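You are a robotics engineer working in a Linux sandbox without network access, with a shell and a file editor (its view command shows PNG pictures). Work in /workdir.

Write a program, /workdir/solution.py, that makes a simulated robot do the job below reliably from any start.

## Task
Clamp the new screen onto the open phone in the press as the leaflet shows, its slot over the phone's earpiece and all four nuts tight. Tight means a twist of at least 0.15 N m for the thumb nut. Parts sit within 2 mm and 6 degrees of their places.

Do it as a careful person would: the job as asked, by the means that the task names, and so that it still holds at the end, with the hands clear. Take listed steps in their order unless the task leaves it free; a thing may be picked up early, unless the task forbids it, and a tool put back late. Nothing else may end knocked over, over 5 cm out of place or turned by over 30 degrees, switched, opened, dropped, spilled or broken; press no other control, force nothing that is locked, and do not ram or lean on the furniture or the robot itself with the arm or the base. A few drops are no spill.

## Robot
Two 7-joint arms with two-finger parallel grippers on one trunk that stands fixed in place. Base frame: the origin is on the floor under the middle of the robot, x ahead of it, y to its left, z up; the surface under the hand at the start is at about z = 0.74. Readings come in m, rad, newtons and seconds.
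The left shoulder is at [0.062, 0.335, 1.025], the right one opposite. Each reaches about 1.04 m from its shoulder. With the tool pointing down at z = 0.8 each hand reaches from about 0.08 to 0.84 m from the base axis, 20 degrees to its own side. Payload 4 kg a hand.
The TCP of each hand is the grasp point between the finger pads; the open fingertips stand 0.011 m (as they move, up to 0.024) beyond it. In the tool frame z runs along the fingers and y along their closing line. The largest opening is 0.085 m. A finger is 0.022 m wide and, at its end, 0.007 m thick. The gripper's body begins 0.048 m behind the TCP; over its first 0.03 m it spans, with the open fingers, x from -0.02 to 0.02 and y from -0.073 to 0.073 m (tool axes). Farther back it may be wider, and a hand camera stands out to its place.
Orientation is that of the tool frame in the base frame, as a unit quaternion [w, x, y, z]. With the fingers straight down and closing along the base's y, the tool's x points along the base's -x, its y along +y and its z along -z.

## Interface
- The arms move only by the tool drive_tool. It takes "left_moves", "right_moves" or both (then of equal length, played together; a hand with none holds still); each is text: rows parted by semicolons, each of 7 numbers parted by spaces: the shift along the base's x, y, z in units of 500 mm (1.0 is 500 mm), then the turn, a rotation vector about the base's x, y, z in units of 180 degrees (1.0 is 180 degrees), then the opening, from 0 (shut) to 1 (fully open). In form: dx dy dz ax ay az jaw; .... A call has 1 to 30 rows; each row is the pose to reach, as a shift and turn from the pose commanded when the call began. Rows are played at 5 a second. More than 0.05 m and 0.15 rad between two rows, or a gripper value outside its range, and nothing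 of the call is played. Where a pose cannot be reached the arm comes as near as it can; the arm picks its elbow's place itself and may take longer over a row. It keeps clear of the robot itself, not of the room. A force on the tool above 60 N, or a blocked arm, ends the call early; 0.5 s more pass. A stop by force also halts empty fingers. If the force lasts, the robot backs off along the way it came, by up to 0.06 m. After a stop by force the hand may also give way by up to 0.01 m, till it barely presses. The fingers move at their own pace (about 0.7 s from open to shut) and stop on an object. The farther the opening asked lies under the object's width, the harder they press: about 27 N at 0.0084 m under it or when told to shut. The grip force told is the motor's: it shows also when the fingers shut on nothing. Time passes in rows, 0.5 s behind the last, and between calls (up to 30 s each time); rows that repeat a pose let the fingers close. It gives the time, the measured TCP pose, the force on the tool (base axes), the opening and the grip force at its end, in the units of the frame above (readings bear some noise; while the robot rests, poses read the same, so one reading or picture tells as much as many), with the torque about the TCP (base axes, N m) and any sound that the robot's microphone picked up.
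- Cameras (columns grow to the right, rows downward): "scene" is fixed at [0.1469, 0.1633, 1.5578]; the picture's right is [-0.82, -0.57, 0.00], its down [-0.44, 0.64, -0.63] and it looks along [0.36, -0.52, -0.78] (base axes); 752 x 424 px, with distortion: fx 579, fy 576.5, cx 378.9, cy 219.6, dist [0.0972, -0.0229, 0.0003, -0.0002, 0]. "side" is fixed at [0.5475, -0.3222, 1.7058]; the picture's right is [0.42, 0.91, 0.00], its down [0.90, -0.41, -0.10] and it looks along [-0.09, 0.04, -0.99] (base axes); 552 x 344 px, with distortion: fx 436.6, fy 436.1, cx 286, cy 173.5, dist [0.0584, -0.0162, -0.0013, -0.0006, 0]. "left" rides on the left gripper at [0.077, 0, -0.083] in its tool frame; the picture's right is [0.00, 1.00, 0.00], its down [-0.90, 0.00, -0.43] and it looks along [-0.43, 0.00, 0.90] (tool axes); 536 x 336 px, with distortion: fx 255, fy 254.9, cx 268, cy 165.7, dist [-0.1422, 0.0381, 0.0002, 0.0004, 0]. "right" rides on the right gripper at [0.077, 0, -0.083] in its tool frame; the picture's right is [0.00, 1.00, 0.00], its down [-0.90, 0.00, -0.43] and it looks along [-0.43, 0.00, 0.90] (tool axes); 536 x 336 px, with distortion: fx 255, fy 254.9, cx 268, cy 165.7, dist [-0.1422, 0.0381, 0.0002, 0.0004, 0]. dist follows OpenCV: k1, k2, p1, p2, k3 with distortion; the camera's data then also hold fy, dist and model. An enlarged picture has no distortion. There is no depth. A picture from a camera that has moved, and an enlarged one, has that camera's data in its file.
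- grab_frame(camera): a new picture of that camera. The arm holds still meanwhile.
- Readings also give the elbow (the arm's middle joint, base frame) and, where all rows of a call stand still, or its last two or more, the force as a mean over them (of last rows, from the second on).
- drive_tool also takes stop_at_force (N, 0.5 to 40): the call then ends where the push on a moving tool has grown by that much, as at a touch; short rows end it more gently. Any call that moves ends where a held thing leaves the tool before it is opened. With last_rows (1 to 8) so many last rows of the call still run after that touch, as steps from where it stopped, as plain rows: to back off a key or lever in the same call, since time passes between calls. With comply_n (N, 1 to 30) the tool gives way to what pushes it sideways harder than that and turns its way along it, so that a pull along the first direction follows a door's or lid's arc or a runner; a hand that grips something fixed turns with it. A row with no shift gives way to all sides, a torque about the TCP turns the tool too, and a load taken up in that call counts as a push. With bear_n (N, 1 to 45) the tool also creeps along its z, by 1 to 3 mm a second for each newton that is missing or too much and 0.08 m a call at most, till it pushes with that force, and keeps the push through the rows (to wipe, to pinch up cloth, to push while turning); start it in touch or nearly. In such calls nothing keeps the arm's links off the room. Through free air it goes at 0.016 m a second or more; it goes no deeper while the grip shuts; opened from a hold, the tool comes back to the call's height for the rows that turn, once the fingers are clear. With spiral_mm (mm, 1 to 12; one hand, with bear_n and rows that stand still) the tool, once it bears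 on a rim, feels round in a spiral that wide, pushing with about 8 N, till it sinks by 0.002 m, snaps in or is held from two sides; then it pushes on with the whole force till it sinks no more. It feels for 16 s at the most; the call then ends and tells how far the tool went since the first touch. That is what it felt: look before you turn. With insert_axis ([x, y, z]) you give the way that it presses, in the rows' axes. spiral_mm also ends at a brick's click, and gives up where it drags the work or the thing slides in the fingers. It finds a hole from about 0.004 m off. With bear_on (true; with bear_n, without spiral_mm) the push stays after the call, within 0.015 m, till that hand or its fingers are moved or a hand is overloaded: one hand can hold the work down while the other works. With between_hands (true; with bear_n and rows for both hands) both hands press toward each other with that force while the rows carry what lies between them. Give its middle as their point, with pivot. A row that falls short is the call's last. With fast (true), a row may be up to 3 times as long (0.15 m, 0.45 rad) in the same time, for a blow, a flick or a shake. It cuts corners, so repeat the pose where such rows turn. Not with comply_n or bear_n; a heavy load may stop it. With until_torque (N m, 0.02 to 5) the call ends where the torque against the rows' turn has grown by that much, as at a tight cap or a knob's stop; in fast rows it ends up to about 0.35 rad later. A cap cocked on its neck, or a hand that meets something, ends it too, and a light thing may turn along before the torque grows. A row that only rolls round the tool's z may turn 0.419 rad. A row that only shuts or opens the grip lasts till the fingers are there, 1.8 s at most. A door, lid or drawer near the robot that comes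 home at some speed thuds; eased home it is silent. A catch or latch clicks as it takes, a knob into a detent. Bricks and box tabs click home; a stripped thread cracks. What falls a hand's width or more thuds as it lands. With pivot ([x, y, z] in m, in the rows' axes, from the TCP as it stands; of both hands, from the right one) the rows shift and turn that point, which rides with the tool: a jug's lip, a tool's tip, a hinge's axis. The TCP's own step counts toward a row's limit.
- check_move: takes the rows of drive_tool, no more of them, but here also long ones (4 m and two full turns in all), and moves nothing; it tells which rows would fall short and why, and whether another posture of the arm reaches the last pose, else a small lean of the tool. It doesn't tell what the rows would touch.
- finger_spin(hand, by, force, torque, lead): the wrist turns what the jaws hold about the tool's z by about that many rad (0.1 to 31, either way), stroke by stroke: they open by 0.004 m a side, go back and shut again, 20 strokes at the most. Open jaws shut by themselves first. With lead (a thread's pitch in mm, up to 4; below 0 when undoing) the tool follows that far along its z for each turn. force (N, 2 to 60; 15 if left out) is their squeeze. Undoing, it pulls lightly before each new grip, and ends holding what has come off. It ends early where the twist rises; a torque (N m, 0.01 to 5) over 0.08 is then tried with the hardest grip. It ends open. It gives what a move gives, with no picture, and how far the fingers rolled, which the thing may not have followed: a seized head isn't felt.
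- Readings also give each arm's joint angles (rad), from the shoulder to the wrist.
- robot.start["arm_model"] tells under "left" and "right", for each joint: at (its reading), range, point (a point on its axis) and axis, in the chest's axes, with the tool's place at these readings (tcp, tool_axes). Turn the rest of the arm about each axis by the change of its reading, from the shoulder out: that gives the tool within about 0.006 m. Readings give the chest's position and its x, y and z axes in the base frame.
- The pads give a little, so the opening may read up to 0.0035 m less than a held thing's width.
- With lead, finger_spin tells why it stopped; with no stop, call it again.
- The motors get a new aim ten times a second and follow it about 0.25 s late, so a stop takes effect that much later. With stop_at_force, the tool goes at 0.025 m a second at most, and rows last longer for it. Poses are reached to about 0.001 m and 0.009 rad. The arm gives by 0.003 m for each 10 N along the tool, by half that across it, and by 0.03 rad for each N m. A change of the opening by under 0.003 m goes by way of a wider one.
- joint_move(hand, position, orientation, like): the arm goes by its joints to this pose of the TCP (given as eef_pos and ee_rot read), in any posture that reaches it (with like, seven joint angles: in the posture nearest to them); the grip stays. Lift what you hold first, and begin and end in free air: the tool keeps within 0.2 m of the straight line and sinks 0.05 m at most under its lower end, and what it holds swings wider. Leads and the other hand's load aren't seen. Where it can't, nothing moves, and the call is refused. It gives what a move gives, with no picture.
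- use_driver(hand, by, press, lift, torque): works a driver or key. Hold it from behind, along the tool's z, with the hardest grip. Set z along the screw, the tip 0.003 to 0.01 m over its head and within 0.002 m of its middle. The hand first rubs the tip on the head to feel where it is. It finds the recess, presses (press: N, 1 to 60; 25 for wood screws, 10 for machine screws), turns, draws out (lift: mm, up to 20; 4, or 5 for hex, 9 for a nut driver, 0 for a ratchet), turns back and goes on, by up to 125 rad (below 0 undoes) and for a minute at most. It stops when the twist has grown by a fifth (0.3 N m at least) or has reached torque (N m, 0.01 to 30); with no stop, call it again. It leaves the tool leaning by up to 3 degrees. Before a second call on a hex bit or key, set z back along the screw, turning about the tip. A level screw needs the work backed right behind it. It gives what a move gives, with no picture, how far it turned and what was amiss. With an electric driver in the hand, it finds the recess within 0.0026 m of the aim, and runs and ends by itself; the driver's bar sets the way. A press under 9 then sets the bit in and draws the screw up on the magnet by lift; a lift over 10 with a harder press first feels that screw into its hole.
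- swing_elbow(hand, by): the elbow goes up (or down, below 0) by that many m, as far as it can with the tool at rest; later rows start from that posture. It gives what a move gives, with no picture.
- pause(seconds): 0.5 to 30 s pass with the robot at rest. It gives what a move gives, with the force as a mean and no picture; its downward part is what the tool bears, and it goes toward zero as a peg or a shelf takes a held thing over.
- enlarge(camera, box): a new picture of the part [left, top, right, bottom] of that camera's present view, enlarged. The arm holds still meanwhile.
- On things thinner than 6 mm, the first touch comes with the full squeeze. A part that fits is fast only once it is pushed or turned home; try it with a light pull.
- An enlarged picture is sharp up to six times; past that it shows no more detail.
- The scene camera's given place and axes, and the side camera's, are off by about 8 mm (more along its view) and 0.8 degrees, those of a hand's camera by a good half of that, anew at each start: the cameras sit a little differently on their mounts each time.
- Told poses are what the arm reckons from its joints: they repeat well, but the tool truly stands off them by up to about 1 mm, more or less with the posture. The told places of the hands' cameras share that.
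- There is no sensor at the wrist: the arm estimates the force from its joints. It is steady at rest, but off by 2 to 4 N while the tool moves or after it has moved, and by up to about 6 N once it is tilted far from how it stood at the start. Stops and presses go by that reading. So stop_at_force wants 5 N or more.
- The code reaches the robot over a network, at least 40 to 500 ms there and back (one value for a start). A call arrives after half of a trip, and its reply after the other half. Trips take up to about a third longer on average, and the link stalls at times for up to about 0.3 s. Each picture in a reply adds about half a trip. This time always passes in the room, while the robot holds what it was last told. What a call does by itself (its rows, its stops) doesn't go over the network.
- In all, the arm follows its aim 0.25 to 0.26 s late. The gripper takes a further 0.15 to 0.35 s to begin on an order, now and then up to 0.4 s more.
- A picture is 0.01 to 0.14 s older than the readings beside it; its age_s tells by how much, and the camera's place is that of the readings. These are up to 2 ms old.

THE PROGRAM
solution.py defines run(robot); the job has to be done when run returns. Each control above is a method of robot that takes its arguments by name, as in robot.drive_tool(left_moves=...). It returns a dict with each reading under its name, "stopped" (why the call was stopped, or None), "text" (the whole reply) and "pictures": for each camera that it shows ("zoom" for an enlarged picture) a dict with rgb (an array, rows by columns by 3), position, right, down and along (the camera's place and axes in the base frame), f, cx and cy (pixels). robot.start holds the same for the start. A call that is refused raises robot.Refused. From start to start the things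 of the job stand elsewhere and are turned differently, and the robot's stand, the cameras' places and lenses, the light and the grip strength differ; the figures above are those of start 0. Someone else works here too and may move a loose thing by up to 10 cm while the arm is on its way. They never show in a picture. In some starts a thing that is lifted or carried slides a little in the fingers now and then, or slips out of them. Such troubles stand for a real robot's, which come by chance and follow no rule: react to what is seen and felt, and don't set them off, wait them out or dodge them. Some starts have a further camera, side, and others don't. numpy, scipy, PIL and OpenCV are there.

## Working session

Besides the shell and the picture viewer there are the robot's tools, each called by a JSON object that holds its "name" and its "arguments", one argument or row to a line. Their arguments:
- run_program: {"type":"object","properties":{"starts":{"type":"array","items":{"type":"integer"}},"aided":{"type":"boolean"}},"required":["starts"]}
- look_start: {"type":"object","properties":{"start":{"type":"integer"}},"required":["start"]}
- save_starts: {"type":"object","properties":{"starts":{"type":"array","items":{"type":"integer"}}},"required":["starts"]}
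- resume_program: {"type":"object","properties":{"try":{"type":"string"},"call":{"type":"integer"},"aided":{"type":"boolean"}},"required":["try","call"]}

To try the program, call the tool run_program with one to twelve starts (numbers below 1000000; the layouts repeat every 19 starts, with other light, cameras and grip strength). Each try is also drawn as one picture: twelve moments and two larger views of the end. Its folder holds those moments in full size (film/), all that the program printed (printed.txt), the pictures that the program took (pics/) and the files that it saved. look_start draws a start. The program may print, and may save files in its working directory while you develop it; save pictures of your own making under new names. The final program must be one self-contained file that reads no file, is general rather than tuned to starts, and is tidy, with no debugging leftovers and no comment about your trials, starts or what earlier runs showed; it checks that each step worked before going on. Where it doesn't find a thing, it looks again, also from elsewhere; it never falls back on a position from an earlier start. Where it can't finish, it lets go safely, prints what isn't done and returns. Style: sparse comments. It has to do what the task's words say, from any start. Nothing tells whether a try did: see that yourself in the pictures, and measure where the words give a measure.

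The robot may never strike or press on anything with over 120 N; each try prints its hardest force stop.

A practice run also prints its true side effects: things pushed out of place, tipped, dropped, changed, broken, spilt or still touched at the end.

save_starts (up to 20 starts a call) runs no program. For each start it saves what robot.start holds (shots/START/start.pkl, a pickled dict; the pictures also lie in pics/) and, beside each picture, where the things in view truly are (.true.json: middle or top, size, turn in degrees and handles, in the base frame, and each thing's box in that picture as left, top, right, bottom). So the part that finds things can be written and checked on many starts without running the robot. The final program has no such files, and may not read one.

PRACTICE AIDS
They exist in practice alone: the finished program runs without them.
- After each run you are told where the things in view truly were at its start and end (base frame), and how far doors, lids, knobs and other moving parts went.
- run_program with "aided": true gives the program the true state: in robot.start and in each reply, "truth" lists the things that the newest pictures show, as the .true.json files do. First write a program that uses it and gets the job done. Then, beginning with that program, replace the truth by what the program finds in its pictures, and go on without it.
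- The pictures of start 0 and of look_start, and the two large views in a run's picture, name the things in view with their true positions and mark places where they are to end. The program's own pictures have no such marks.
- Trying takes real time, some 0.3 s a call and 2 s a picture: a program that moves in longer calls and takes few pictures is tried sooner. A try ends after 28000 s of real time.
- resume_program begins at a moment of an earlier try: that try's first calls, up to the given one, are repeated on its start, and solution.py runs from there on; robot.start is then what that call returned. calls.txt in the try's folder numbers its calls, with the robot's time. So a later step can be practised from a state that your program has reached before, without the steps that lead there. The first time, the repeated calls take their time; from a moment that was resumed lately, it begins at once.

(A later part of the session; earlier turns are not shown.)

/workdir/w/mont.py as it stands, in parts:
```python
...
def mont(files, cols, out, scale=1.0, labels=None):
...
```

```bash
cd /workdir; ls; ls w runs; cat w/base1.py; cat w/vis0.py
```

```text
pics
runs
shots
solution.py
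start0
w
runs:
002_start9
003_start8
004_start9
005_start9
006_start9
007_start9
008_start9
009_start9

w:
a.png
b.png
base0.py
base1.py
bench.pkl
fitparts.py
fitpress.py
mont.py
presspar.pkl
presspar2.pkl
vis0.py
import numpy as np, time, pickle, cv2
from scipy.spatial.transform import Rotation as Rot
np.set_printoptions(precision=4,suppress=True,linewidth=200)
DOWN=np.diag([-1.,1,-1])
def rot(v): return cv2.Rodrigues(np.asarray(v,float))[0]
def rv(R): return Rot.from_matrix(R).as_rotvec()
def Rz(a): return rot([0,0,a])
def Ry(a): return rot([0,a,0])
def q2R(q): return Rot.from_quat([q[1],q[2],q[3],q[0]]).as_matrix()
def adv(w): return np.sqrt(0.05715**2-(0.03706-(0.085-w)/2)**2)-0.0435
class Arm:
    def __init__(s,robot,hand,start=None):
        s.r=robot; s.h=hand; s.last=robot.start
        s.p=np.array(robot.start[hand+'_eef_pos']); s.R=q2R(robot.start[hand+'_ee_rot']); s.jaw=min(1,robot.start[hand+'_opening']/0.085)
        s.m={k:np.array(v) for k,v in (start or robot.start)['arm_model'][hand].items()}; s.o=np.array(robot.start['chest position']); s.shots=[]
    def g(s,k): return s.last[s.h+'_'+k]
    def fk(s,q):
        R=np.eye(3); t=s.o.copy(); P=[];A=[]
        for i in range(7):
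            a=s.m['axis'][i]/np.linalg.norm(s.m['axis'][i]); p=s.m['point'][i]
            P.append(R@p+t); A.append(R@a); Ri=rot(a*(q[i]-s.m['at'][i])); t=t+R@(p-Ri@p); R=R@Ri
        return R@s.m['tcp']+t,R@s.m['tool_axes'].T,np.array(P),np.array(A)
    def ik(s,p,R,q3=0.2,q7=None):
        d=p-0.31*R[:,2]-s.o-s.m['point'][1]; hd=np.arctan2(d[1],d[0]); sg=s.m['axis'][0][2]
        yaw=np.arctan2(R[1,1],R[0,1])-np.pi/2
        q=np.array([hd*sg+q3,0.7,q3,1.4,0,1.0,sg*((yaw-hd)%(2*np.pi)-np.pi)])
        for it in range(60):
            pp,RR,P,A=s.fk(q); e=np.r_[p-pp,0.3*rv(R@RR.T)]
            if np.abs(e).max()<1e-5: break
            J=np.r_[np.cross(A,pp-P).T,0.3*A.T]; J[:,2]=0
            dq=J.T@np.linalg.solve(J@J.T+1e-5*np.eye(6),e); q+=dq*min(1,0.3/np.abs(dq).max()); q[3]=max(q[3],0.04)
        return q,np.abs(e).max()
    def jump(s,p,R,q3=0.2):
        p=np.array(p,float); q,e=s.ik(p,R,q3); x,y,z,w=Rot.from_matrix(R).as_quat()
        s.last=s.r.joint_move(hand=s.h,position=p.tolist(),orientation=[w,x,y,z],like=q.tolist()); s.p=p; s.R=R
        s.show('jump like %s'%q.round(2))
    def go(s,p=None,R=None,jaw=None,step=0.045,hold=0,quiet=False,**kw):
        p=s.p if p is None else np.array(p,float); R=s.R if R is None else R
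        if jaw is not None: s.jaw=jaw
        d=p-s.p; w=rv(R@s.R.T)
        n=int(max(1,np.ceil(np.linalg.norm(d)/step),np.ceil(np.linalg.norm(w)/0.14)))
        rows=[np.r_[d*k/n/0.5,w*k/n/np.pi,s.jaw] for k in list(range(1,n+1))+[n]*hold]
        s.last=s.r.drive_tool(**{s.h+'_moves':';'.join(' '.join('%.6f'%v for v in r) for r in rows)},**kw)
        s.p=p; s.R=R
        if s.last['stopped'] or 'bear_n' in kw:
            s.sync()
        if not quiet: s.show()
        return s.last
    def sync(s): s.p=np.array(s.g('eef_pos')); s.R=q2R(s.g('ee_rot'))
    def show(s,tag=''):
        print('t',s.last['t'],'err',((np.array(s.g('eef_pos'))-s.p)*1000).round(1),(1000*rv(q2R(s.g('ee_rot'))@s.R.T)).round(0),'pos',s.g('eef_pos'),'F',s.g('contact_force'),'op',s.g('opening'),s.g('grasp_force'),'q',np.round(s.g('joint angles'),2),s.last['stopped'] or '',tag,s.extra())
    def extra(s):
        return [l for l in s.last['text'].split('\n') if not l.startswith(('left_','right_','t:','chest','right joints','left joints'))] or ''
    def zoom(s,P,half,tag=''):
        p=np.array(s.g('eef_pos')); R=q2R(s.g('ee_rot'))
        c=p+R@[0.077,0,-0.083]; ax=np.array([[0,1,0],[-0.902,0,-0.431],[-0.431,0,0.902]])@R.T
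        v=ax@(np.array(P)-c); x,y=v[0]/v[2],v[1]/v[2]; r2=x*x+y*y; k=1-0.1422*r2+0.0381*r2*r2
        u,w=268+255*x*k,165.7+255*y*k; hw=half; hh=half*336/536
        u=np.clip(u,hw,536-hw); w=np.clip(w,hh,336-hh)
        r=s.r.enlarge(camera=s.h,box=[int(u-hw),int(w-hh),int(u+hw),int(w+hh)])
        s.shots.append((tag,dict(r['pictures']['zoom']),dict(s.last)))
    def frame(s,tag=''):
        r=s.r.grab_frame(camera=s.h); s.shots.append((tag,dict(r['pictures'][s.h]),dict(s.last)))
    def fixed(s,cam,P,half,start,tag=''):
        c=start['pictures'][cam]; v=np.array([c['right'],c['down'],c['along']])@(np.array(P)-c['position'])
        u,w=c['cx']+c['f']*v[0]/v[2],c['cy']+c['f']*v[1]/v[2]
        r=s.r.enlarge(camera=cam,box=[int(u-half),int(w-half*.56),int(u+half),int(w+half*.56)])
        s.shots.append((tag,dict(r['pictures']['zoom']),dict(s.last)))
    def save(s): pickle.dump(s.shots,open('shots.pkl','wb'))
    def fine(s,p,R,tol=0.00025,n=4):
        p=np.array(p,float); s.go(p,R,quiet=True,hold=1); log=[]
        for k in range(n+1):
            e=p-s.g('eef_pos'); w=rv(R@q2R(s.g('ee_rot')).T); log.append((e*1000).round(1).tolist()+(w*1000).round(0).tolist())
            if k==n or (np.linalg.norm(e)<tol and np.linalg.norm(w)<0.004): break
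            s.go(s.p+e,rot(w)@s.R,quiet=True,hold=1)
        print('fine',log)
import numpy as np, cv2
from scipy.spatial.transform import Rotation as Rot
from scipy.ndimage import map_coordinates
from scipy.optimize import least_squares
np.set_printoptions(precision=4,suppress=True,linewidth=200)
def rot(v): return cv2.Rodrigues(np.asarray(v,float))[0]
def Rz(a): return rot([0,0,a])
class View:
    def __init__(s,pic,corr=np.zeros(6),half=0.0):
        s.rgb=pic['rgb']; s.img=cv2.GaussianBlur(s.rgb.astype(np.float32),(0,0),0.7)
        A=np.array([pic['right'],pic['down'],pic['along']],float).T
        U,_,Vt=np.linalg.svd(A); s.R0=U@Vt; s.p0=np.array(pic['position'],float)
        s.f=np.array([pic['f'],pic.get('fy',pic['f'])]); s.c=np.array([pic['cx'],pic['cy']])-half
        s.dist=np.array(pic.get('dist',np.zeros(5)),float); s.set(corr)
    def set(s,corr):
        s.R=s.R0@rot(corr[3:]); s.p=s.p0+s.R0@corr[:3]
    def project(s,P):
        v=(np.asarray(P)-s.p)@s.R; z=np.maximum(v[...,2],1e-3); x=v[...,0]/z; y=v[...,1]/z
        k1,k2,p1,p2,_=s.dist; r2=np.minimum(x*x+y*y,3.); k=1+k1*r2+k2*r2*r2
        return np.stack([x*k+2*p1*x*y+p2*(r2+2*x*x),y*k+p1*(r2+2*y*y)+2*p2*x*y],-1)*s.f+s.c
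    def ray(s,uv):
        K=np.array([[s.f[0],0,s.c[0]],[0,s.f[1],s.c[1]],[0,0,1]])
        n=cv2.undistortPointsIter(np.array(uv,float).reshape(-1,1,2),K,s.dist,None,None,(1,30,0)).reshape(-1,2)
        return np.c_[n,np.ones(len(n))]@s.R.T
    def onz(s,uv,z):
        d=s.ray(uv); return s.p+d*((z-s.p[2])/d[:,2])[:,None]
    def top(s,c,yaw,z,size,res):
        nx,ny=int(size[0]/res),int(size[1]/res)
        X,Y=np.meshgrid((np.arange(nx)-(nx-1)/2)*res,-(np.arange(ny)-(ny-1)/2)*res)
        P=np.stack([X,Y,0*X],-1)@Rz(yaw).T+[c[0],c[1],z]
        uv=s.project(P).astype(np.float32)
        return cv2.remap(s.rgb,uv[...,0],uv[...,1],cv2.INTER_CUBIC)
def grid(im,res,step=0.01):
    im=np.ascontiguousarray(im[:,:,::-1]); h,w=im.shape[:2]
    for k in range(-20,21):
        x=int(round((w-1)/2+k*step/res)); y=int(round((h-1)/2-k*step/res))
        if 0<=x<w: cv2.line(im,(x,0),(x,6),(255,255,255),1); cv2.putText(im,str(int(round(k*step*1000))),(x-8,18),0,0.35,(255,255,255),1)
        if 0<=y<h: cv2.line(im,(0,y),(6,y),(255,255,255),1); cv2.putText(im,str(int(round(k*step*1000))),(8,y+4),0,0.35,(255,255,255),1)
        for j in range(-20,21):
            yy=int(round((h-1)/2-j*step/res))
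            if 0<=x<w and 0<=yy<h: cv2.circle(im,(x,yy),1,(255,0,255),-1)
    return im

def seg(a,b,n,m=0.15):
    a=np.array(a,float); b=np.array(b,float); t=np.linspace(m,1-m,n)[:,None]
    return a+(b-a)*t, np.tile((b-a)/np.linalg.norm(b-a),(n,1))
def prism_sil(prof,x0,x1,cam,M):
    # prof: convex polygon (y,z) ccw, extruded along x; M maps local->press frame
    out=[]; prof=np.array(prof); k=len(prof)
    ns=[np.array([0,(prof[(i+1)%k]-prof[i])[1],-(prof[(i+1)%k]-prof[i])[0]]) for i in range(k)]
    ns=[n/np.linalg.norm(n) for n in ns]
    for i in range(k):
        P,T=seg([x0,*prof[i]],[x1,*prof[i]],10); out.append((P,T,ns[i-1],ns[i]))
        for x,sx in((x0,-1),(x1,1)):
            P,T=seg([x,*prof[i]],[x,*prof[(i+1)%k]],3,0.25); out.append((P,T,ns[i],np.array([sx,0,0.])))
    P=np.vstack([o[0] for o in out])@M.T; T=np.vstack([o[1] for o in out])@M.T
    N1=np.vstack([np.tile(o[2],(len(o[0]),1)) for o in out])@M.T; N2=np.vstack([np.tile(o[3],(len(o[0]),1)) for o in out])@M.T
    v=cam-P; vis=((N1*v).sum(1)>0)!=((N2*v).sum(1)>0)
    return P,T,N1+N2,vis
def rrect(hx,hy,r,z,c=(0,0),n=(30,24,4)):
    P=[];O=[]
    for sx in(-1,1):
        for t in np.linspace(-1,1,n[1]): P.append([sx*hx,t*(hy-r)*.95]);O.append([sx,0])
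        for t in np.linspace(-1,1,n[0]): P.append([t*(hx-r)*.95,sx*hy]);O.append([0,sx])
        for sy in(-1,1):
            for a in (np.arange(n[2])+.5)/max(n[2],1)*np.pi/2:
                o=np.array([sx*np.cos(a),sy*np.sin(a)]);P.append([sx*(hx-r),sy*(hy-r)]+r*o);O.append(o)
    P=np.array(P)+c;O=np.array(O,float)
    return np.c_[P,np.full(len(P),z)],np.c_[-O[:,1],O[:,0],0*O[:,0]],np.c_[O,0*O[:,0]]
def circle(c,r,z,n=24):
    a=np.arange(n)*2*np.pi/n;O=np.c_[np.cos(a),np.sin(a),0*a]
    return np.array([c[0],c[1],z])+r*O,np.c_[-O[:,1],O[:,0],0*a],O
def measure(v,P,T,O,W,rng,thr=4.0):
    # W: (N,3) colour weights of outward gradient, or nan row -> magnitude
    uv=v.project(P); t=v.project(P+1e-4*T)-uv; t/=np.linalg.norm(t,axis=1)[:,None]+1e-12
    n=np.c_[t[:,1],-t[:,0]]; n*=np.sign(((v.project(P+1e-4*O)-uv)*n).sum(1))[:,None]
    s=np.arange(-rng-1,rng+1.01,0.5)
    Q=uv[:,None]+s[None,:,None]*n[:,None]
    prof=np.stack([map_coordinates(v.img[...,c],[Q[...,1],Q[...,0]],order=1,mode='nearest') for c in range(3)],-1)
    G=prof[:,2:]-prof[:,:-2]
    g=np.where(np.isnan(W[:,:1]),np.linalg.norm(G,axis=2)/1.7,(G*np.nan_to_num(W)[:,None]).sum(2))
    k=np.argmax(g[:,1:-1],1)+1; i=np.arange(len(P))
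    a,b,c=g[i,k-1],g[i,k],g[i,k+1]
    d=s[1:-1][k]+0.5*0.5*(a-c)/np.minimum(a-2*b+c,-1e-6)
    h,w=v.img.shape[:2]
    ok=(b>thr)&(b>=a)&(b>=c)&(uv[:,0]>rng+2)&(uv[:,0]<w-rng-3)&(uv[:,1]>rng+2)&(uv[:,1]<h-rng-3)
    return uv+d[:,None]*n,n,ok
def bundle(views,model,par,free,ranges,out=None,prior={}):
    # model(par,view,k)-> list of (P,T,O,vis,W,name) in world
    for rng in ranges:
        meas=[]
        for k,v in enumerate(views):
            v.set(np.array([par['c%d'%i] for i in range(6)]))
            m=[]
            for P,T,O,vis,W,name in model(par,v,k):
                px=v.f[0]/np.linalg.norm(P.mean(0)-v.p)
                q,n,ok=measure(v,P,T,O,np.tile(W,(len(P),1)),max(1.5,rng*px)); m.append((q,n,ok&vis,name))
            meas.append(m)
        def res(x,detail=False):
            p=dict(par); p.update(zip(free,x)); R=[]
            for k,v in enumerate(views):
                v.set(np.array([p['c%d'%i] for i in range(6)]))
                for (P,T,O,vis,W,name),(q,n,ok,_) in zip(model(p,v,k),meas[k]):
                    r=((v.project(P[ok])-q[ok]-p.get('half',0))*n[ok]).sum(1)+p.get('b_'+name,0)
                    R.append((name,r) if detail else r)
            if detail: return R
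            return np.concatenate(R+[np.array([(p[k]-m)/s for k,(m,s) in prior.items()])])
        x=np.array([par[k] for k in free])
        for it in range(3):
            r=res(x); J=np.stack([(res(x+1e-6*np.eye(len(x))[i])-r)/1e-6 for i in range(len(x))],1)
            sc=max(0.15,1.5*np.median(np.abs(r)))*2; w=1/(1+(r/sc)**2); 
            if prior: w[-len(prior):]=1
            H=J.T@(J*w[:,None]); x=x-np.linalg.solve(H+1e-9*np.diag(np.diag(H))+1e-6*np.eye(len(x)),J.T@(w*r))
        par.update(zip(free,x))
    D=res(x,True); names=sorted({n for n,_ in D})
    print({n:(len(r:=np.concatenate([a for m,a in D if m==n])),round(float(np.median(r)),2),round(float(np.median(np.abs(r))),2)) for n in names})
    print(' '.join('%s=%.2f'%(k,par[k]*(1 if k[:2] in('b_','ha') else 1000)) for k in free))
    if out:
        ims=[]
        for k,v in enumerate(views):
            im=cv2.resize(v.rgb[:,:,::-1],None,fx=2,fy=2,interpolation=cv2.INTER_CUBIC)
            for (P,T,O,vis,W,name),(q,n,ok,_) in zip(model(par,v,k),meas[k]):
                for u,o in zip(v.project(P[vis])-par.get('half',0),ok[vis]):
                    if np.abs(u).max()<2000: cv2.circle(im,tuple(np.round((u*2+.5)*16).astype(int)),16,(0,255,0) if o else (0,0,255),-1,cv2.LINE_AA,4)
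            ims.append(im)
        return ims
LUM=np.array([1,1,1])/3.; ANY=np.full(3,np.nan)
```

```bash
cd /workdir; cat w/fitpress.py; cat w/fitparts.py; cat w/mont.py; ls shots/0 shots/0/pics; cat shots/0/pics/*scene.true.json | head -80
```

```text
import pickle,sys
sys.path.insert(0,'w')
from mont import mont
from vis0 import *
S=pickle.load(open('runs/005_start9/shots.pkl','rb'))
par=dict(x=0.571,y=-0.3035,z=0.754,yaw=0.,hx=0.080,hy=0.063,r=0.005,gy=0.030,gx=0.062,gt=0.005,gh=0.010,ch=0.002,cv=0.002,a0=0.0505,a1=0.062,b0=0.017,b1=0.030,
  sx=0.035,sy=0.0425,sr=0.003,sh=0.036,tr=0.002,mid=0.018,half=0.,b_guide=0.,b_plate=0.,b_stud=0.)
par.update(a0=0.048,b0=0.016,gx=0.062)
par.update({'c%d'%i:0. for i in range(6)})
def model(p,v,k):
    R=Rz(p['yaw']); t=np.array([p['x'],p['y'],p['z']]); cam=(v.p-t)@R; out=[]
    G=[]
    for sx in(-1,1):
        for sy in(-1,1):
            for g,a,b,M in((p['gy'],p['a0'],p['a1'],np.diag([sx,sy,1.])),(p['gx'],p['b0'],p['b1'],np.array([[0,sx,0],[sy,0,0],[0,0,1.]]))):
                prof=[(g,0),(g+p['gt'],0),(g+p['gt'],p['gh']),(g+p['ch'],p['gh']),(g,p['gh']-p['cv'])]
                G.append(prism_sil(prof,a,b,cam,M))
    out.append(tuple(np.concatenate([g[i] for g in G]) for i in range(4))+(LUM,'guide'))
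    P,T,O=rrect(p['hx'],p['hy'],p['r'],0.); out.append((P,T,O,((cam-P)*O).sum(1)<0,np.array([-1,0,0.]),'plate'))
    if STUD:
      for sx in(-1,1):
        for sy in(-1,1):
            c=np.array([sx*p['sx'],sy*p['sy'],0]); d=cam-c; d[2]=0; L=np.linalg.norm(d); d/=L; e=np.array([-d[1],d[0],0]); a=p['sr']/L
            for sg in(-1,1):
                o=d*a+sg*e*np.sqrt(1-a*a); P,T=seg(c+o*p['sr']+[0,0,.002],c+o*p['sr']+[0,0,0.03],10,0); out.append((P,T,np.tile(o,(10,1)),np.ones(10,bool),ANY,'stud'))
            if STUD>1:
                P,T,O=circle(c,p['tr'],p['sh']); out.append((P,T,O,np.ones(len(P),bool),ANY,'tip'))
    return [(P@R.T+t,T@R.T,O@R.T,vis,W,n) for P,T,O,vis,W,n in out]
C=['c%d'%i for i in range(6)]
STUD=0
V=[View(S[i][1]) for i in (1,7,13,19)]
bundle(V,model,par,['x','y','yaw','c0','c1','c2'],[0.003,0.002,0.002])
bundle(V,model,par,['x','y','yaw']+C+['hx','hy','gx','gy','gt','gh','a0','a1','b0','b1'],[0.002,0.0015,0.001,0.001])
V=[View(S[i][1]) for i in range(27)]
F=['x','y','yaw']+C+['hx','hy','r','gx','gy','gt','gh','a0','a1','b0','b1','ch','cv','half','b_guide','b_plate']
bundle(V,model,par,F,[0.001,0.0007,0.0005])
STUD=1
ims=bundle(V,model,par,F+['sx','sy','sr','z'],[0.001,0.0007,0.0005],1)
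pickle.dump(par,open('w/presspar.pkl','wb'))
# stud tips by triangulating
for i,uv in ((25,(1727-1232,343)),(26,(419,725-382)),(14,(1011-616,157))):
    v=V[i]; d=v.ray([np.array(uv)/1.15])[0]
    best=[]
    for sx in(-1,1):
        for sy in(-1,1):
            c=Rz(par['yaw'])@[sx*par['sx'],sy*par['sy'],0]+[par['x'],par['y'],par['z']]
            t=(c-v.p)[:2]@d[:2]/(d[:2]@d[:2]); q=v.p+t*d; best.append((np.linalg.norm((q-c)[:2]),q[2]-par['z']))
    print(min(best))
mont([ims[i] for i in (13,14,25,26)],2,'w/a.png',0.8,list('abcd'))
import pickle,sys
sys.path.insert(0,'w')
from mont import mont
from vis0 import *
P0=pickle.load(open('w/presspar2.pkl','rb')); base={k:P0[k] for k in P0 if k[0]=='c' and k[1].isdigit()}; base['half']=0.5
S=pickle.load(open('runs/005_start9/shots.pkl','rb')); S2=pickle.load(open('runs/006_start9/shots.pkl','rb'))
def wrap(f):
    def model(p,v,k):
        R=Rz(p['yaw']); t=np.array([p['x']+0,p['y']+0,p['z']]); cam=(v.p-t)@R
        return [(P@R.T+t,T@R.T,O@R.T,vis if vis is not None else np.ones(len(P),bool),W,n) for P,T,O,vis,W,n in f(p,cam)]
    return model
def box(p,n,W,z=0,nn=(12,10,0)):
    return rrect((p[n+'x1']-p[n+'x0'])/2,(p[n+'y1']-p[n+'y0'])/2,0.002,z,((p[n+'x1']+p[n+'x0'])/2,(p[n+'y1']+p[n+'y0'])/2),nn)+(None,W,n)
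def addbox(p,n,v):
    p.update({n+k:x/1000 for k,x in zip(('x0','x1','y0','y1'),v)}); return [n+k for k in('x0','x1','y0','y1')]
p=dict(base,x=0.5055,y=-0.0567,z=0.749,yaw=np.radians(162),ox=0.060,oy=0.028,ix=0.058,iy=0.026,orr=0.006)
F=addbox(p,'bat',(-41,16.6,-18,21.8))+addbox(p,'wh',(24.6,44.3,-0.2,20))+addbox(p,'ch',(26.3,40.5,-20,-3.4))+addbox(p,'lo',(-55.4,-44.7,-22.5,21.8))+addbox(p,'up',(20.3,54.8,-23.2,23))
def phone(p,cam):
    return [box(p,'bat',LUM),box(p,'wh',-LUM),box(p,'ch',np.array([0,1,0.])),box(p,'lo',np.array([1,0,0.])),box(p,'up',np.array([1,0,0.])),
     rrect(p['ix'],p['iy'],0.005,0)+(None,np.array([.6,.4,-.6]),'in'),rrect(p['ox'],p['oy'],p['orr'],0)+(lambda P,O:(((cam-P)*O).sum(1)<0,))(*[rrect(p['ox'],p['oy'],p['orr'],0)[i] for i in (0,2)])+(np.array([-1,0,0.]),'out')]
ims=bundle([View(S2[i][1]) for i in (20,21,22)]+[View(S[i][1]) for i in (33,34)],wrap(phone),p,['x','y','z','yaw','ox','oy','ix','iy','orr']+F,[0.001,0.0007,0.0005],1)[1:2]
p=dict(base,x=0.612,y=-0.446,z=0.755,yaw=np.radians(-2),ox=0.0595,oy=0.0275,r=0.006,sx=0.0525,sl=0.0075,cx=0.0525,cy=-0.0145,cr=0.002,b_d=0.)
F=addbox(p,'d',(-48.5,46,-24.5,24.5))
def screen(p,cam):
    P,T,O=rrect(p['ox'],p['oy'],p['r'],0); P[:,2]-=0.002*(((cam-P)*O).sum(1)>0)
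    return [box(p,'d',LUM,0,(30,20,0)),(P,T,O,None,-LUM,'out'),rrect(p['sl']*0+0.001,p['sl'],0.001,0,(p['sx'],0),(1,8,0))+(None,LUM,'slot'),circle((p['cx'],p['cy']),p['cr'],0,12)+(None,LUM,'cam')]
ims+=bundle([View(S2[i][1]) for i in (23,24)]+[View(S[i][1]) for i in (36,37,39)],wrap(screen),p,['x','y','z','yaw','ox','oy','r','sx','sl','cx','cy','cr']+F,[0.001,0.0007,0.0005],1)[:1]
p=dict(base,x=0.460,y=-0.446,z=0.757,yaw=np.radians(2),ox=0.061,oy=0.029,r=0.007)
def pad(p,cam):
    P,T,O=rrect(p['ox'],p['oy'],p['r'],0); P[:,2]-=0.004*(((cam-P)*O).sum(1)>0)
    return [(P,T,O,None,np.array([-.7,0,.7]),'out')]
ims+=bundle([View(S2[i][1]) for i in (25,26)]+[View(S[i][1]) for i in (40,)],wrap(pad),p,['x','y','z','yaw','ox','oy','r'],[0.001,0.0007,0.0005],1)[:1]
p=dict(base,x=0.4418,y=-0.290,z=0.754,yaw=np.radians(54),s=0.0422,R=0.0105,r=0.0034,w=0.009)
def bar(p,cam):
    o=[]
    for s in(-1,1):
        P,T,O=circle((s*p['s'],0),p['R'],0,36); o.append((P,T,O,(s*O[:,0]>-.6)&(((cam-P)*O).sum(1)<0),np.array([-1,.3,.3]),'ring'))
        o.append(circle((s*p['s'],0),p['r'],0)+(None,np.array([1,0,0.]),'hole'))
        P,T=seg([-.033,s*p['w'],0],[.033,s*p['w'],0],20,.05); O=np.tile([0,s,0.],(20,1)); o.append((P,T,O,None,np.array([-1,0,0.]),'side'))
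    return o
ims+=bundle([View(S2[i][1]) for i in (27,28)],wrap(bar),p,['x','y','z','yaw','s','R','r','w'],[0.001,0.0007,0.0005],1)[1:]
p=dict(base,x=0.554,y=-0.165,z=0.755,yaw=0,R=0.012,r=0.003)
def nut(p,cam):
    return [circle((0,0),p['R'],0,97)+(None,np.array([-1,0,0.]),'rim'),circle((0,0),p['r'],0)+(None,np.array([1,0,0.]),'hole')]
ims+=bundle([View(S[i][1]) for i in (28,)],wrap(nut),p,['x','y','R','r'],[0.003,0.002,0.001,0.0007,0.0005],1)
mont(ims,3,'w/a.png',0.6,list('abcde'))
import sys, cv2, numpy as np
def mont(files, cols, out, scale=1.0, labels=None):
    ims=[cv2.imread(f) if isinstance(f,str) else f for f in files]
    ims=[cv2.resize(i,None,fx=scale,fy=scale,interpolation=cv2.INTER_AREA if scale<1 else cv2.INTER_CUBIC) for i in ims]
    h=max(i.shape[0] for i in ims); w=max(i.shape[1] for i in ims)
    rows=(len(ims)+cols-1)//cols
    M=np.zeros((rows*h,cols*w,3),np.uint8)
    for k,i in enumerate(ims):
        r,c=divmod(k,cols); M[r*h:r*h+i.shape[0],c*w:c*w+i.shape[1]]=i
        t=labels[k] if labels else (files[k][-28:] if isinstance(files[k],str) else str(k))
        cv2.putText(M,t,(c*w+3,r*h+14),cv2.FONT_HERSHEY_SIMPLEX,0.45,(255,0,255),1)
    cv2.imwrite(out,M)
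if __name__=='__main__':
    mont(sys.argv[4:],int(sys.argv[2]),sys.argv[1],float(sys.argv[3]))
shots/0:
pics
start.pkl

shots/0/pics:
000_left.json
000_left.png
000_left.true.json
000_right.json
000_right.png
000_right.true.json
000_scene.json
000_scene.png
000_scene.true.json
000_side.json
000_side.png
000_side.true.json
{"time_s": 0.0, "things": [{"name": "press pad", "centre": [0.434, -0.419, 0.755], "size": [0.058, 0.122, 0.004], "yaw": -84.0, "tilt": 0, "foot_top_z": [0.753, 0.757], "box": [399, 201, 472, 249]}, {"name": "open phone", "centre": [0.4, -0.197, 0.746], "size": [0.058, 0.122, 0.008], "yaw": 175.0, "tilt": 0, "foot_top_z": [0.742, 0.75], "box": [338, 292, 414, 366]}, {"name": "new screen", "centre": [0.586, -0.409, 0.754], "size": [0.055, 0.119, 0.002], "yaw": -88.0, "tilt": 0, "foot_top_z": [0.753, 0.755], "box": [330, 169, 397, 213]}, {"name": "pressure bar", "centre": [0.536, -0.162, 0.748], "size": [0.105, 0.021, 0.012], "yaw": 175.0, "tilt": 0, "foot_top_z": [0.742, 0.754], "box": [270, 276, 321, 320]}, {"name": "pressure bar", "centre": [0.653, -0.153, 0.748], "size": [0.105, 0.021, 0.012], "yaw": 97.0, "tilt": 0, "foot_top_z": [0.742, 0.754], "box": [216, 242, 261, 292]}, {"name": "thumb nut", "centre": [0.627, -0.038, 0.749], "size": [0.025, 0.024, 0.013], "yaw": 94.0, "tilt": 0, "foot_top_z": [0.742, 0.755], "box": [188, 316, 206, 333]}, {"name": "thumb nut", "centre": [0.603, -0.099, 0.749], "size": [0.025, 0.024, 0.013], "yaw": 172.0, "tilt": 0, "foot_top_z": [0.742, 0.755], "box": [228, 296, 246, 312]}, {"name": "thumb nut", "centre": [0.441, -0.293, 0.749], "size": [0.025, 0.024, 0.013], "yaw": -13.0, "tilt": 0, "foot_top_z": [0.742, 0.755], "box": [383, 264, 399, 279]}, {"name": "thumb nut", "centre": [0.526, -0.025, 0.749], "size": [0.025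, 0.024, 0.013], "yaw": -78.0, "tilt": 0, "foot_top_z": [0.742, 0.755], "box": [229, 357, 248, 376]}, {"name": "yellow usb plug", "centre": [0.607, 0.053, 0.744], "size": [0.016, 0.008, 0.037], "yaw": -90.0, "tilt": 90, "foot_top_z": [0.74, 0.748], "box": [147, 369, 173, 391]}, {"name": "yellow patch lead", "centre": [0.488, 0.075, 0.742], "corners": [[0.411, 0.093, 0.742], [0.411, 0.057, 0.742], [0.583, 0.053, 0.744], [0.583, 0.097, 0.745]], "top_z": 0.745, "box": [144, 387, 242, 444]}, {"name": "yellow barrel plug", "centre": [0.608, 0.097, 0.745], "size": [0.01, 0.01, 0.038], "yaw": -90.0, "tilt": 90, "foot_top_z": [0.74, 0.75], "box": [123, 395, 148, 417]}, {"name": "white usb plug", "centre": [0.607, 0.161, 0.744], "size": [0.016, 0.008, 0.037], "yaw": -90.0, "tilt": 90, "foot_top_z": [0.74, 0.748], "box": [81, 431, 106, 446]}, {"name": "white patch lead", "centre": [0.489, 0.183, 0.742], "corners": [[0.41, 0.201, 0.742], [0.408, 0.168, 0.742], [0.583, 0.161, 0.744], [0.586, 0.205, 0.743]], "top_z": 0.744}, {"name": "white usb-c plug", "centre": [0.608, 0.205, 0.743], "size": [0.012, 0.007, 0.032], "yaw": -90.0, "tilt": 90, "foot_top_z": [0.74, 0.747]}, {"name": "long parts mat", "centre": [0.51, -0.414, 0.747], "size": [0.1, 0.29, 0.011], "yaw": -86.0, "tilt": 0, "foot_top_z": [0.742, 0.753], "box": [319, 164, 481, 264]}]}
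```

View /workdir/start0/pics/000_scene.png

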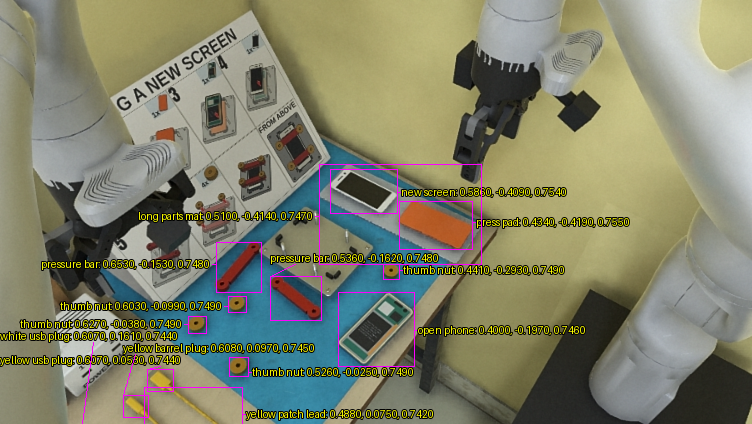

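```bash
cd /workdir; cat runs/009_start9/printed.txt | cut -c1-600; python3 - <<'E'
import pickle,sys
sys.path.insert(0,'w')
from mont import mont
S=pickle.load(open('runs/009_start9/shots.pkl','rb'))
print([s[0] for s in S])
mont([s[1]['rgb'][:,:,::-1].copy() for s in S],3,'w/a.png',0.8,[s[0] for s in S])
E
```

```text
t 165.7 err [0. 0. 0.] [0. 0. 0.] pos [0.5359, -0.2622, 0.8109] F [0.5, 0.4, 1.1] op 0.037 0.0 q [ 0.68  0.84  0.89  1.73 -0.78  0.96 -2.48]   ['fingers rolled: 3.002', 'strokes: 2']
t 222.3 err [0. 0. 0.] [0. 0. 0.] pos [0.5363, -0.2626, 0.8093] F [-0.4, 1.0, -1.2] op 0.037 0.0 q [ 0.24  0.7   0.16  1.7  -0.14  0.77 -0.45]   ['fingers rolled: 10.001', 'strokes: 5']
t 284.5 err [0. 0. 0.] [0. 0. 0.] pos [0.5364, -0.2629, 0.8068] F [-0.2, 0.3, 0.6] op 0.036 0.1 q [ 0.67  0.84  0.89  1.74 -0.8   0.96 -2.85]   ['fingers rolled: 15.533', 'strokes: 6']
t 356.7 err [0. 0. 0.] [0. 0. 0.] pos [0.5367, -0.2631, 0.8038] F [0.2, 0.9, -0.2] op 0.0356 0.1 q [ 0.68  0.85  0.9   1.74 -0.81  0.95 -2.86]   ['fingers rolled: 15.708', 'strokes: 6']
['nut', 'nut', 'nut', 'nut', 'nut', 'nut', 'nut', 'nut']
```

View /workdir/w/a.png

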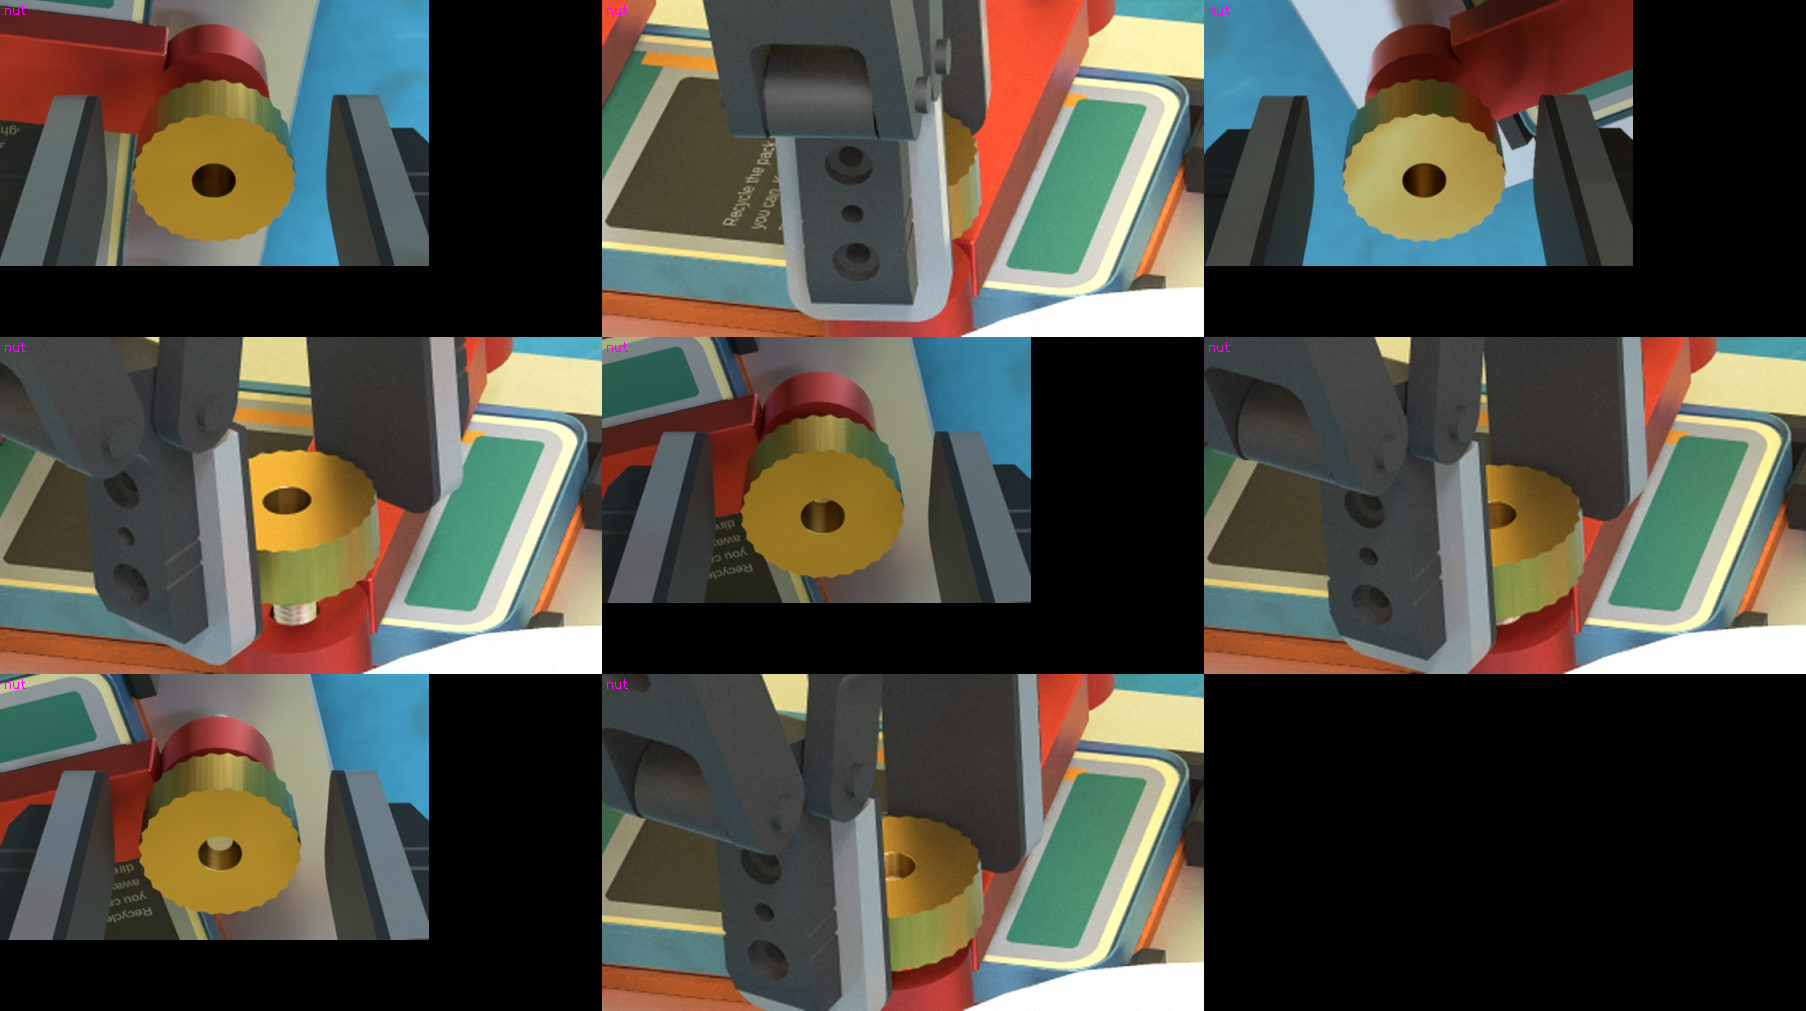

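```bash
cd /workdir; tail -22 runs/009_start9/calls.txt | cut -c1-200; cat solution.py | tail -20; cat runs/007_start9/calls.txt | cut -c1-150 | sed -n 1,125p
```

```text
110 146.9 s drive_tool
111 147.8 s drive_tool
112 148.8 s drive_tool
113 150.9 s drive_tool
114 151.8 s drive_tool
115 153.2 s joint_move
116 154.1 s drive_tool
117 154.2 s enlarge
118 154.3 s enlarge
119 156.8 s drive_tool
120 165.7 s finger_spin
121 165.7 s enlarge
122 165.8 s enlarge
123 222.3 s finger_spin
124 222.4 s enlarge
125 222.5 s enlarge
126 284.5 s finger_spin
127 284.6 s enlarge
128 284.6 s enlarge
129 356.7 s finger_spin
130 356.7 s enlarge
131 356.8 s enlarge
        u,w=c['cx']+c['f']*v[0]/v[2],c['cy']+c['f']*v[1]/v[2]
        r=s.r.enlarge(camera=cam,box=[int(u-half),int(w-half*.56),int(u+half),int(w+half*.56)])
        s.shots.append((tag,dict(r['pictures']['zoom']),dict(s.last)))
    def save(s): pickle.dump(s.shots,open('shots.pkl','wb'))
    def fine(s,p,R,tol=0.00025,n=4):
        p=np.array(p,float); s.go(p,R,quiet=True,hold=1); log=[]
        for k in range(n+1):
            e=p-s.g('eef_pos'); w=rv(R@q2R(s.g('ee_rot')).T); log.append((e*1000).round(1).tolist()+(w*1000).round(0).tolist())
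            if k==n or (np.linalg.norm(e)<tol and np.linalg.norm(w)<0.004): break
            s.go(s.p+e,rot(w)@s.R,quiet=True,hold=1)
        print('fine',log)
C=np.array([0.5713,-0.3043,0.7537])
def run(robot):
    st=pickle.load(open('/workdir/shots/9/start.pkl','rb'))
    a=Arm(robot,'right',st); a.jaw=(0.0245-0.006)/0.085
    P=C+[-0.0342,0.0422,0]
    for by,kw in ((3,{}),(10,{}),(31,dict(torque=0.2)),(31,dict(torque=0.2))):
        a.last=robot.finger_spin(hand='right',by=by,lead=1.0,**kw); a.sync(); a.show()
        a.zoom(a.p-[0,0,.02],70,'nut'); a.fixed('scene',P+[0,0,.03],25,st,'nut')
    a.save()
1 6.2 s drive_tool
2 16.1 s joint_move
3 17.1 s drive_tool
4 18.0 s drive_tool
5 19.0 s drive_tool
6 19.9 s drive_tool
7 20.9 s drive_tool
8 21.8 s drive_tool
9 23.4 s drive_tool
10 24.5 s drive_tool
11 26.6 s joint_move
12 26.6 s enlarge
13 27.9 s drive_tool
14 28.9 s drive_tool
15 29.9 s drive_tool
16 30.8 s drive_tool
17 31.8 s drive_tool
18 31.8 s enlarge
19 33.4 s drive_tool
20 33.5 s enlarge
21 35.1 s drive_tool
22 36.2 s drive_tool
23 36.2 s enlarge
24 43.8 s joint_move
25 45.2 s drive_tool
26 46.2 s drive_tool
27 47.1 s drive_tool
28 48.1 s drive_tool
29 49.1 s drive_tool
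30 50.0 s drive_tool
31 52.1 s drive_tool
32 53.0 s drive_tool
33 60.5 s joint_move
34 60.6 s enlarge
35 61.8 s drive_tool
36 62.7 s drive_tool
37 63.7 s drive_tool
38 64.7 s drive_tool
39 65.6 s drive_tool
40 65.7 s enlarge
41 67.8 s drive_tool
42 67.9 s enlarge
43 69.3 s drive_tool
44 70.2 s drive_tool
45 70.3 s enlarge
46 71.8 s joint_move
47 73.3 s drive_tool
48 74.3 s drive_tool
49 75.2 s drive_tool
50 76.2 s drive_tool
51 77.1 s drive_tool
52 78.1 s drive_tool
53 79.6 s drive_tool
54 81.1 s drive_tool
55 81.9 s joint_move
56 81.9 s enlarge
57 82.9 s drive_tool
58 84.6 s drive_tool
59 85.6 s drive_tool
60 86.5 s drive_tool
61 87.5 s drive_tool
62 87.5 s enlarge
63 89.7 s drive_tool
64 89.8 s enlarge
65 91.1 s drive_tool
66 92.1 s drive_tool
67 92.2 s enlarge
68 95.5 s joint_move
69 96.5 s drive_tool
70 97.4 s drive_tool
71 99.5 s drive_tool
72 100.4 s drive_tool
73 102.9 s joint_move
74 103.9 s drive_tool
75 104.8 s drive_tool
76 105.8 s drive_tool
77 106.8 s drive_tool
78 107.7 s drive_tool
79 107.8 s enlarge
80 109.5 s drive_tool
81 109.5 s enlarge
82 110.9 s drive_tool
83 111.7 s drive_tool
84 111.7 s enlarge
85 113.4 s joint_move
86 115.0 s drive_tool
87 116.0 s drive_tool
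88 116.9 s drive_tool
89 117.9 s drive_tool
90 118.8 s drive_tool
91 119.9 s drive_tool
92 122.2 s drive_tool
93 123.3 s drive_tool
94 125.3 s joint_move
95 126.3 s drive_tool
96 127.2 s drive_tool
97 128.2 s drive_tool
98 129.2 s drive_tool
99 130.1 s drive_tool
100 130.2 s enlarge
101 134.2 s drive_tool
102 134.2 s enlarge
103 135.6 s drive_tool
104 136.6 s drive_tool
105 136.6 s enlarge
106 142.6 s joint_move
107 144.0 s drive_tool
108 145.0 s drive_tool
109 145.9 s drive_tool
110 146.9 s drive_tool
111 147.8 s drive_tool
112 148.8 s drive_tool
113 150.9 s drive_tool
114 151.8 s drive_tool
115 153.2 s joint_move
116 154.1 s drive_tool
117 154.2 s enlarge
118 154.3 s enlarge
119 156.8 s drive_tool
120 156.9 s enlarge
121 156.9 s enlarge
```

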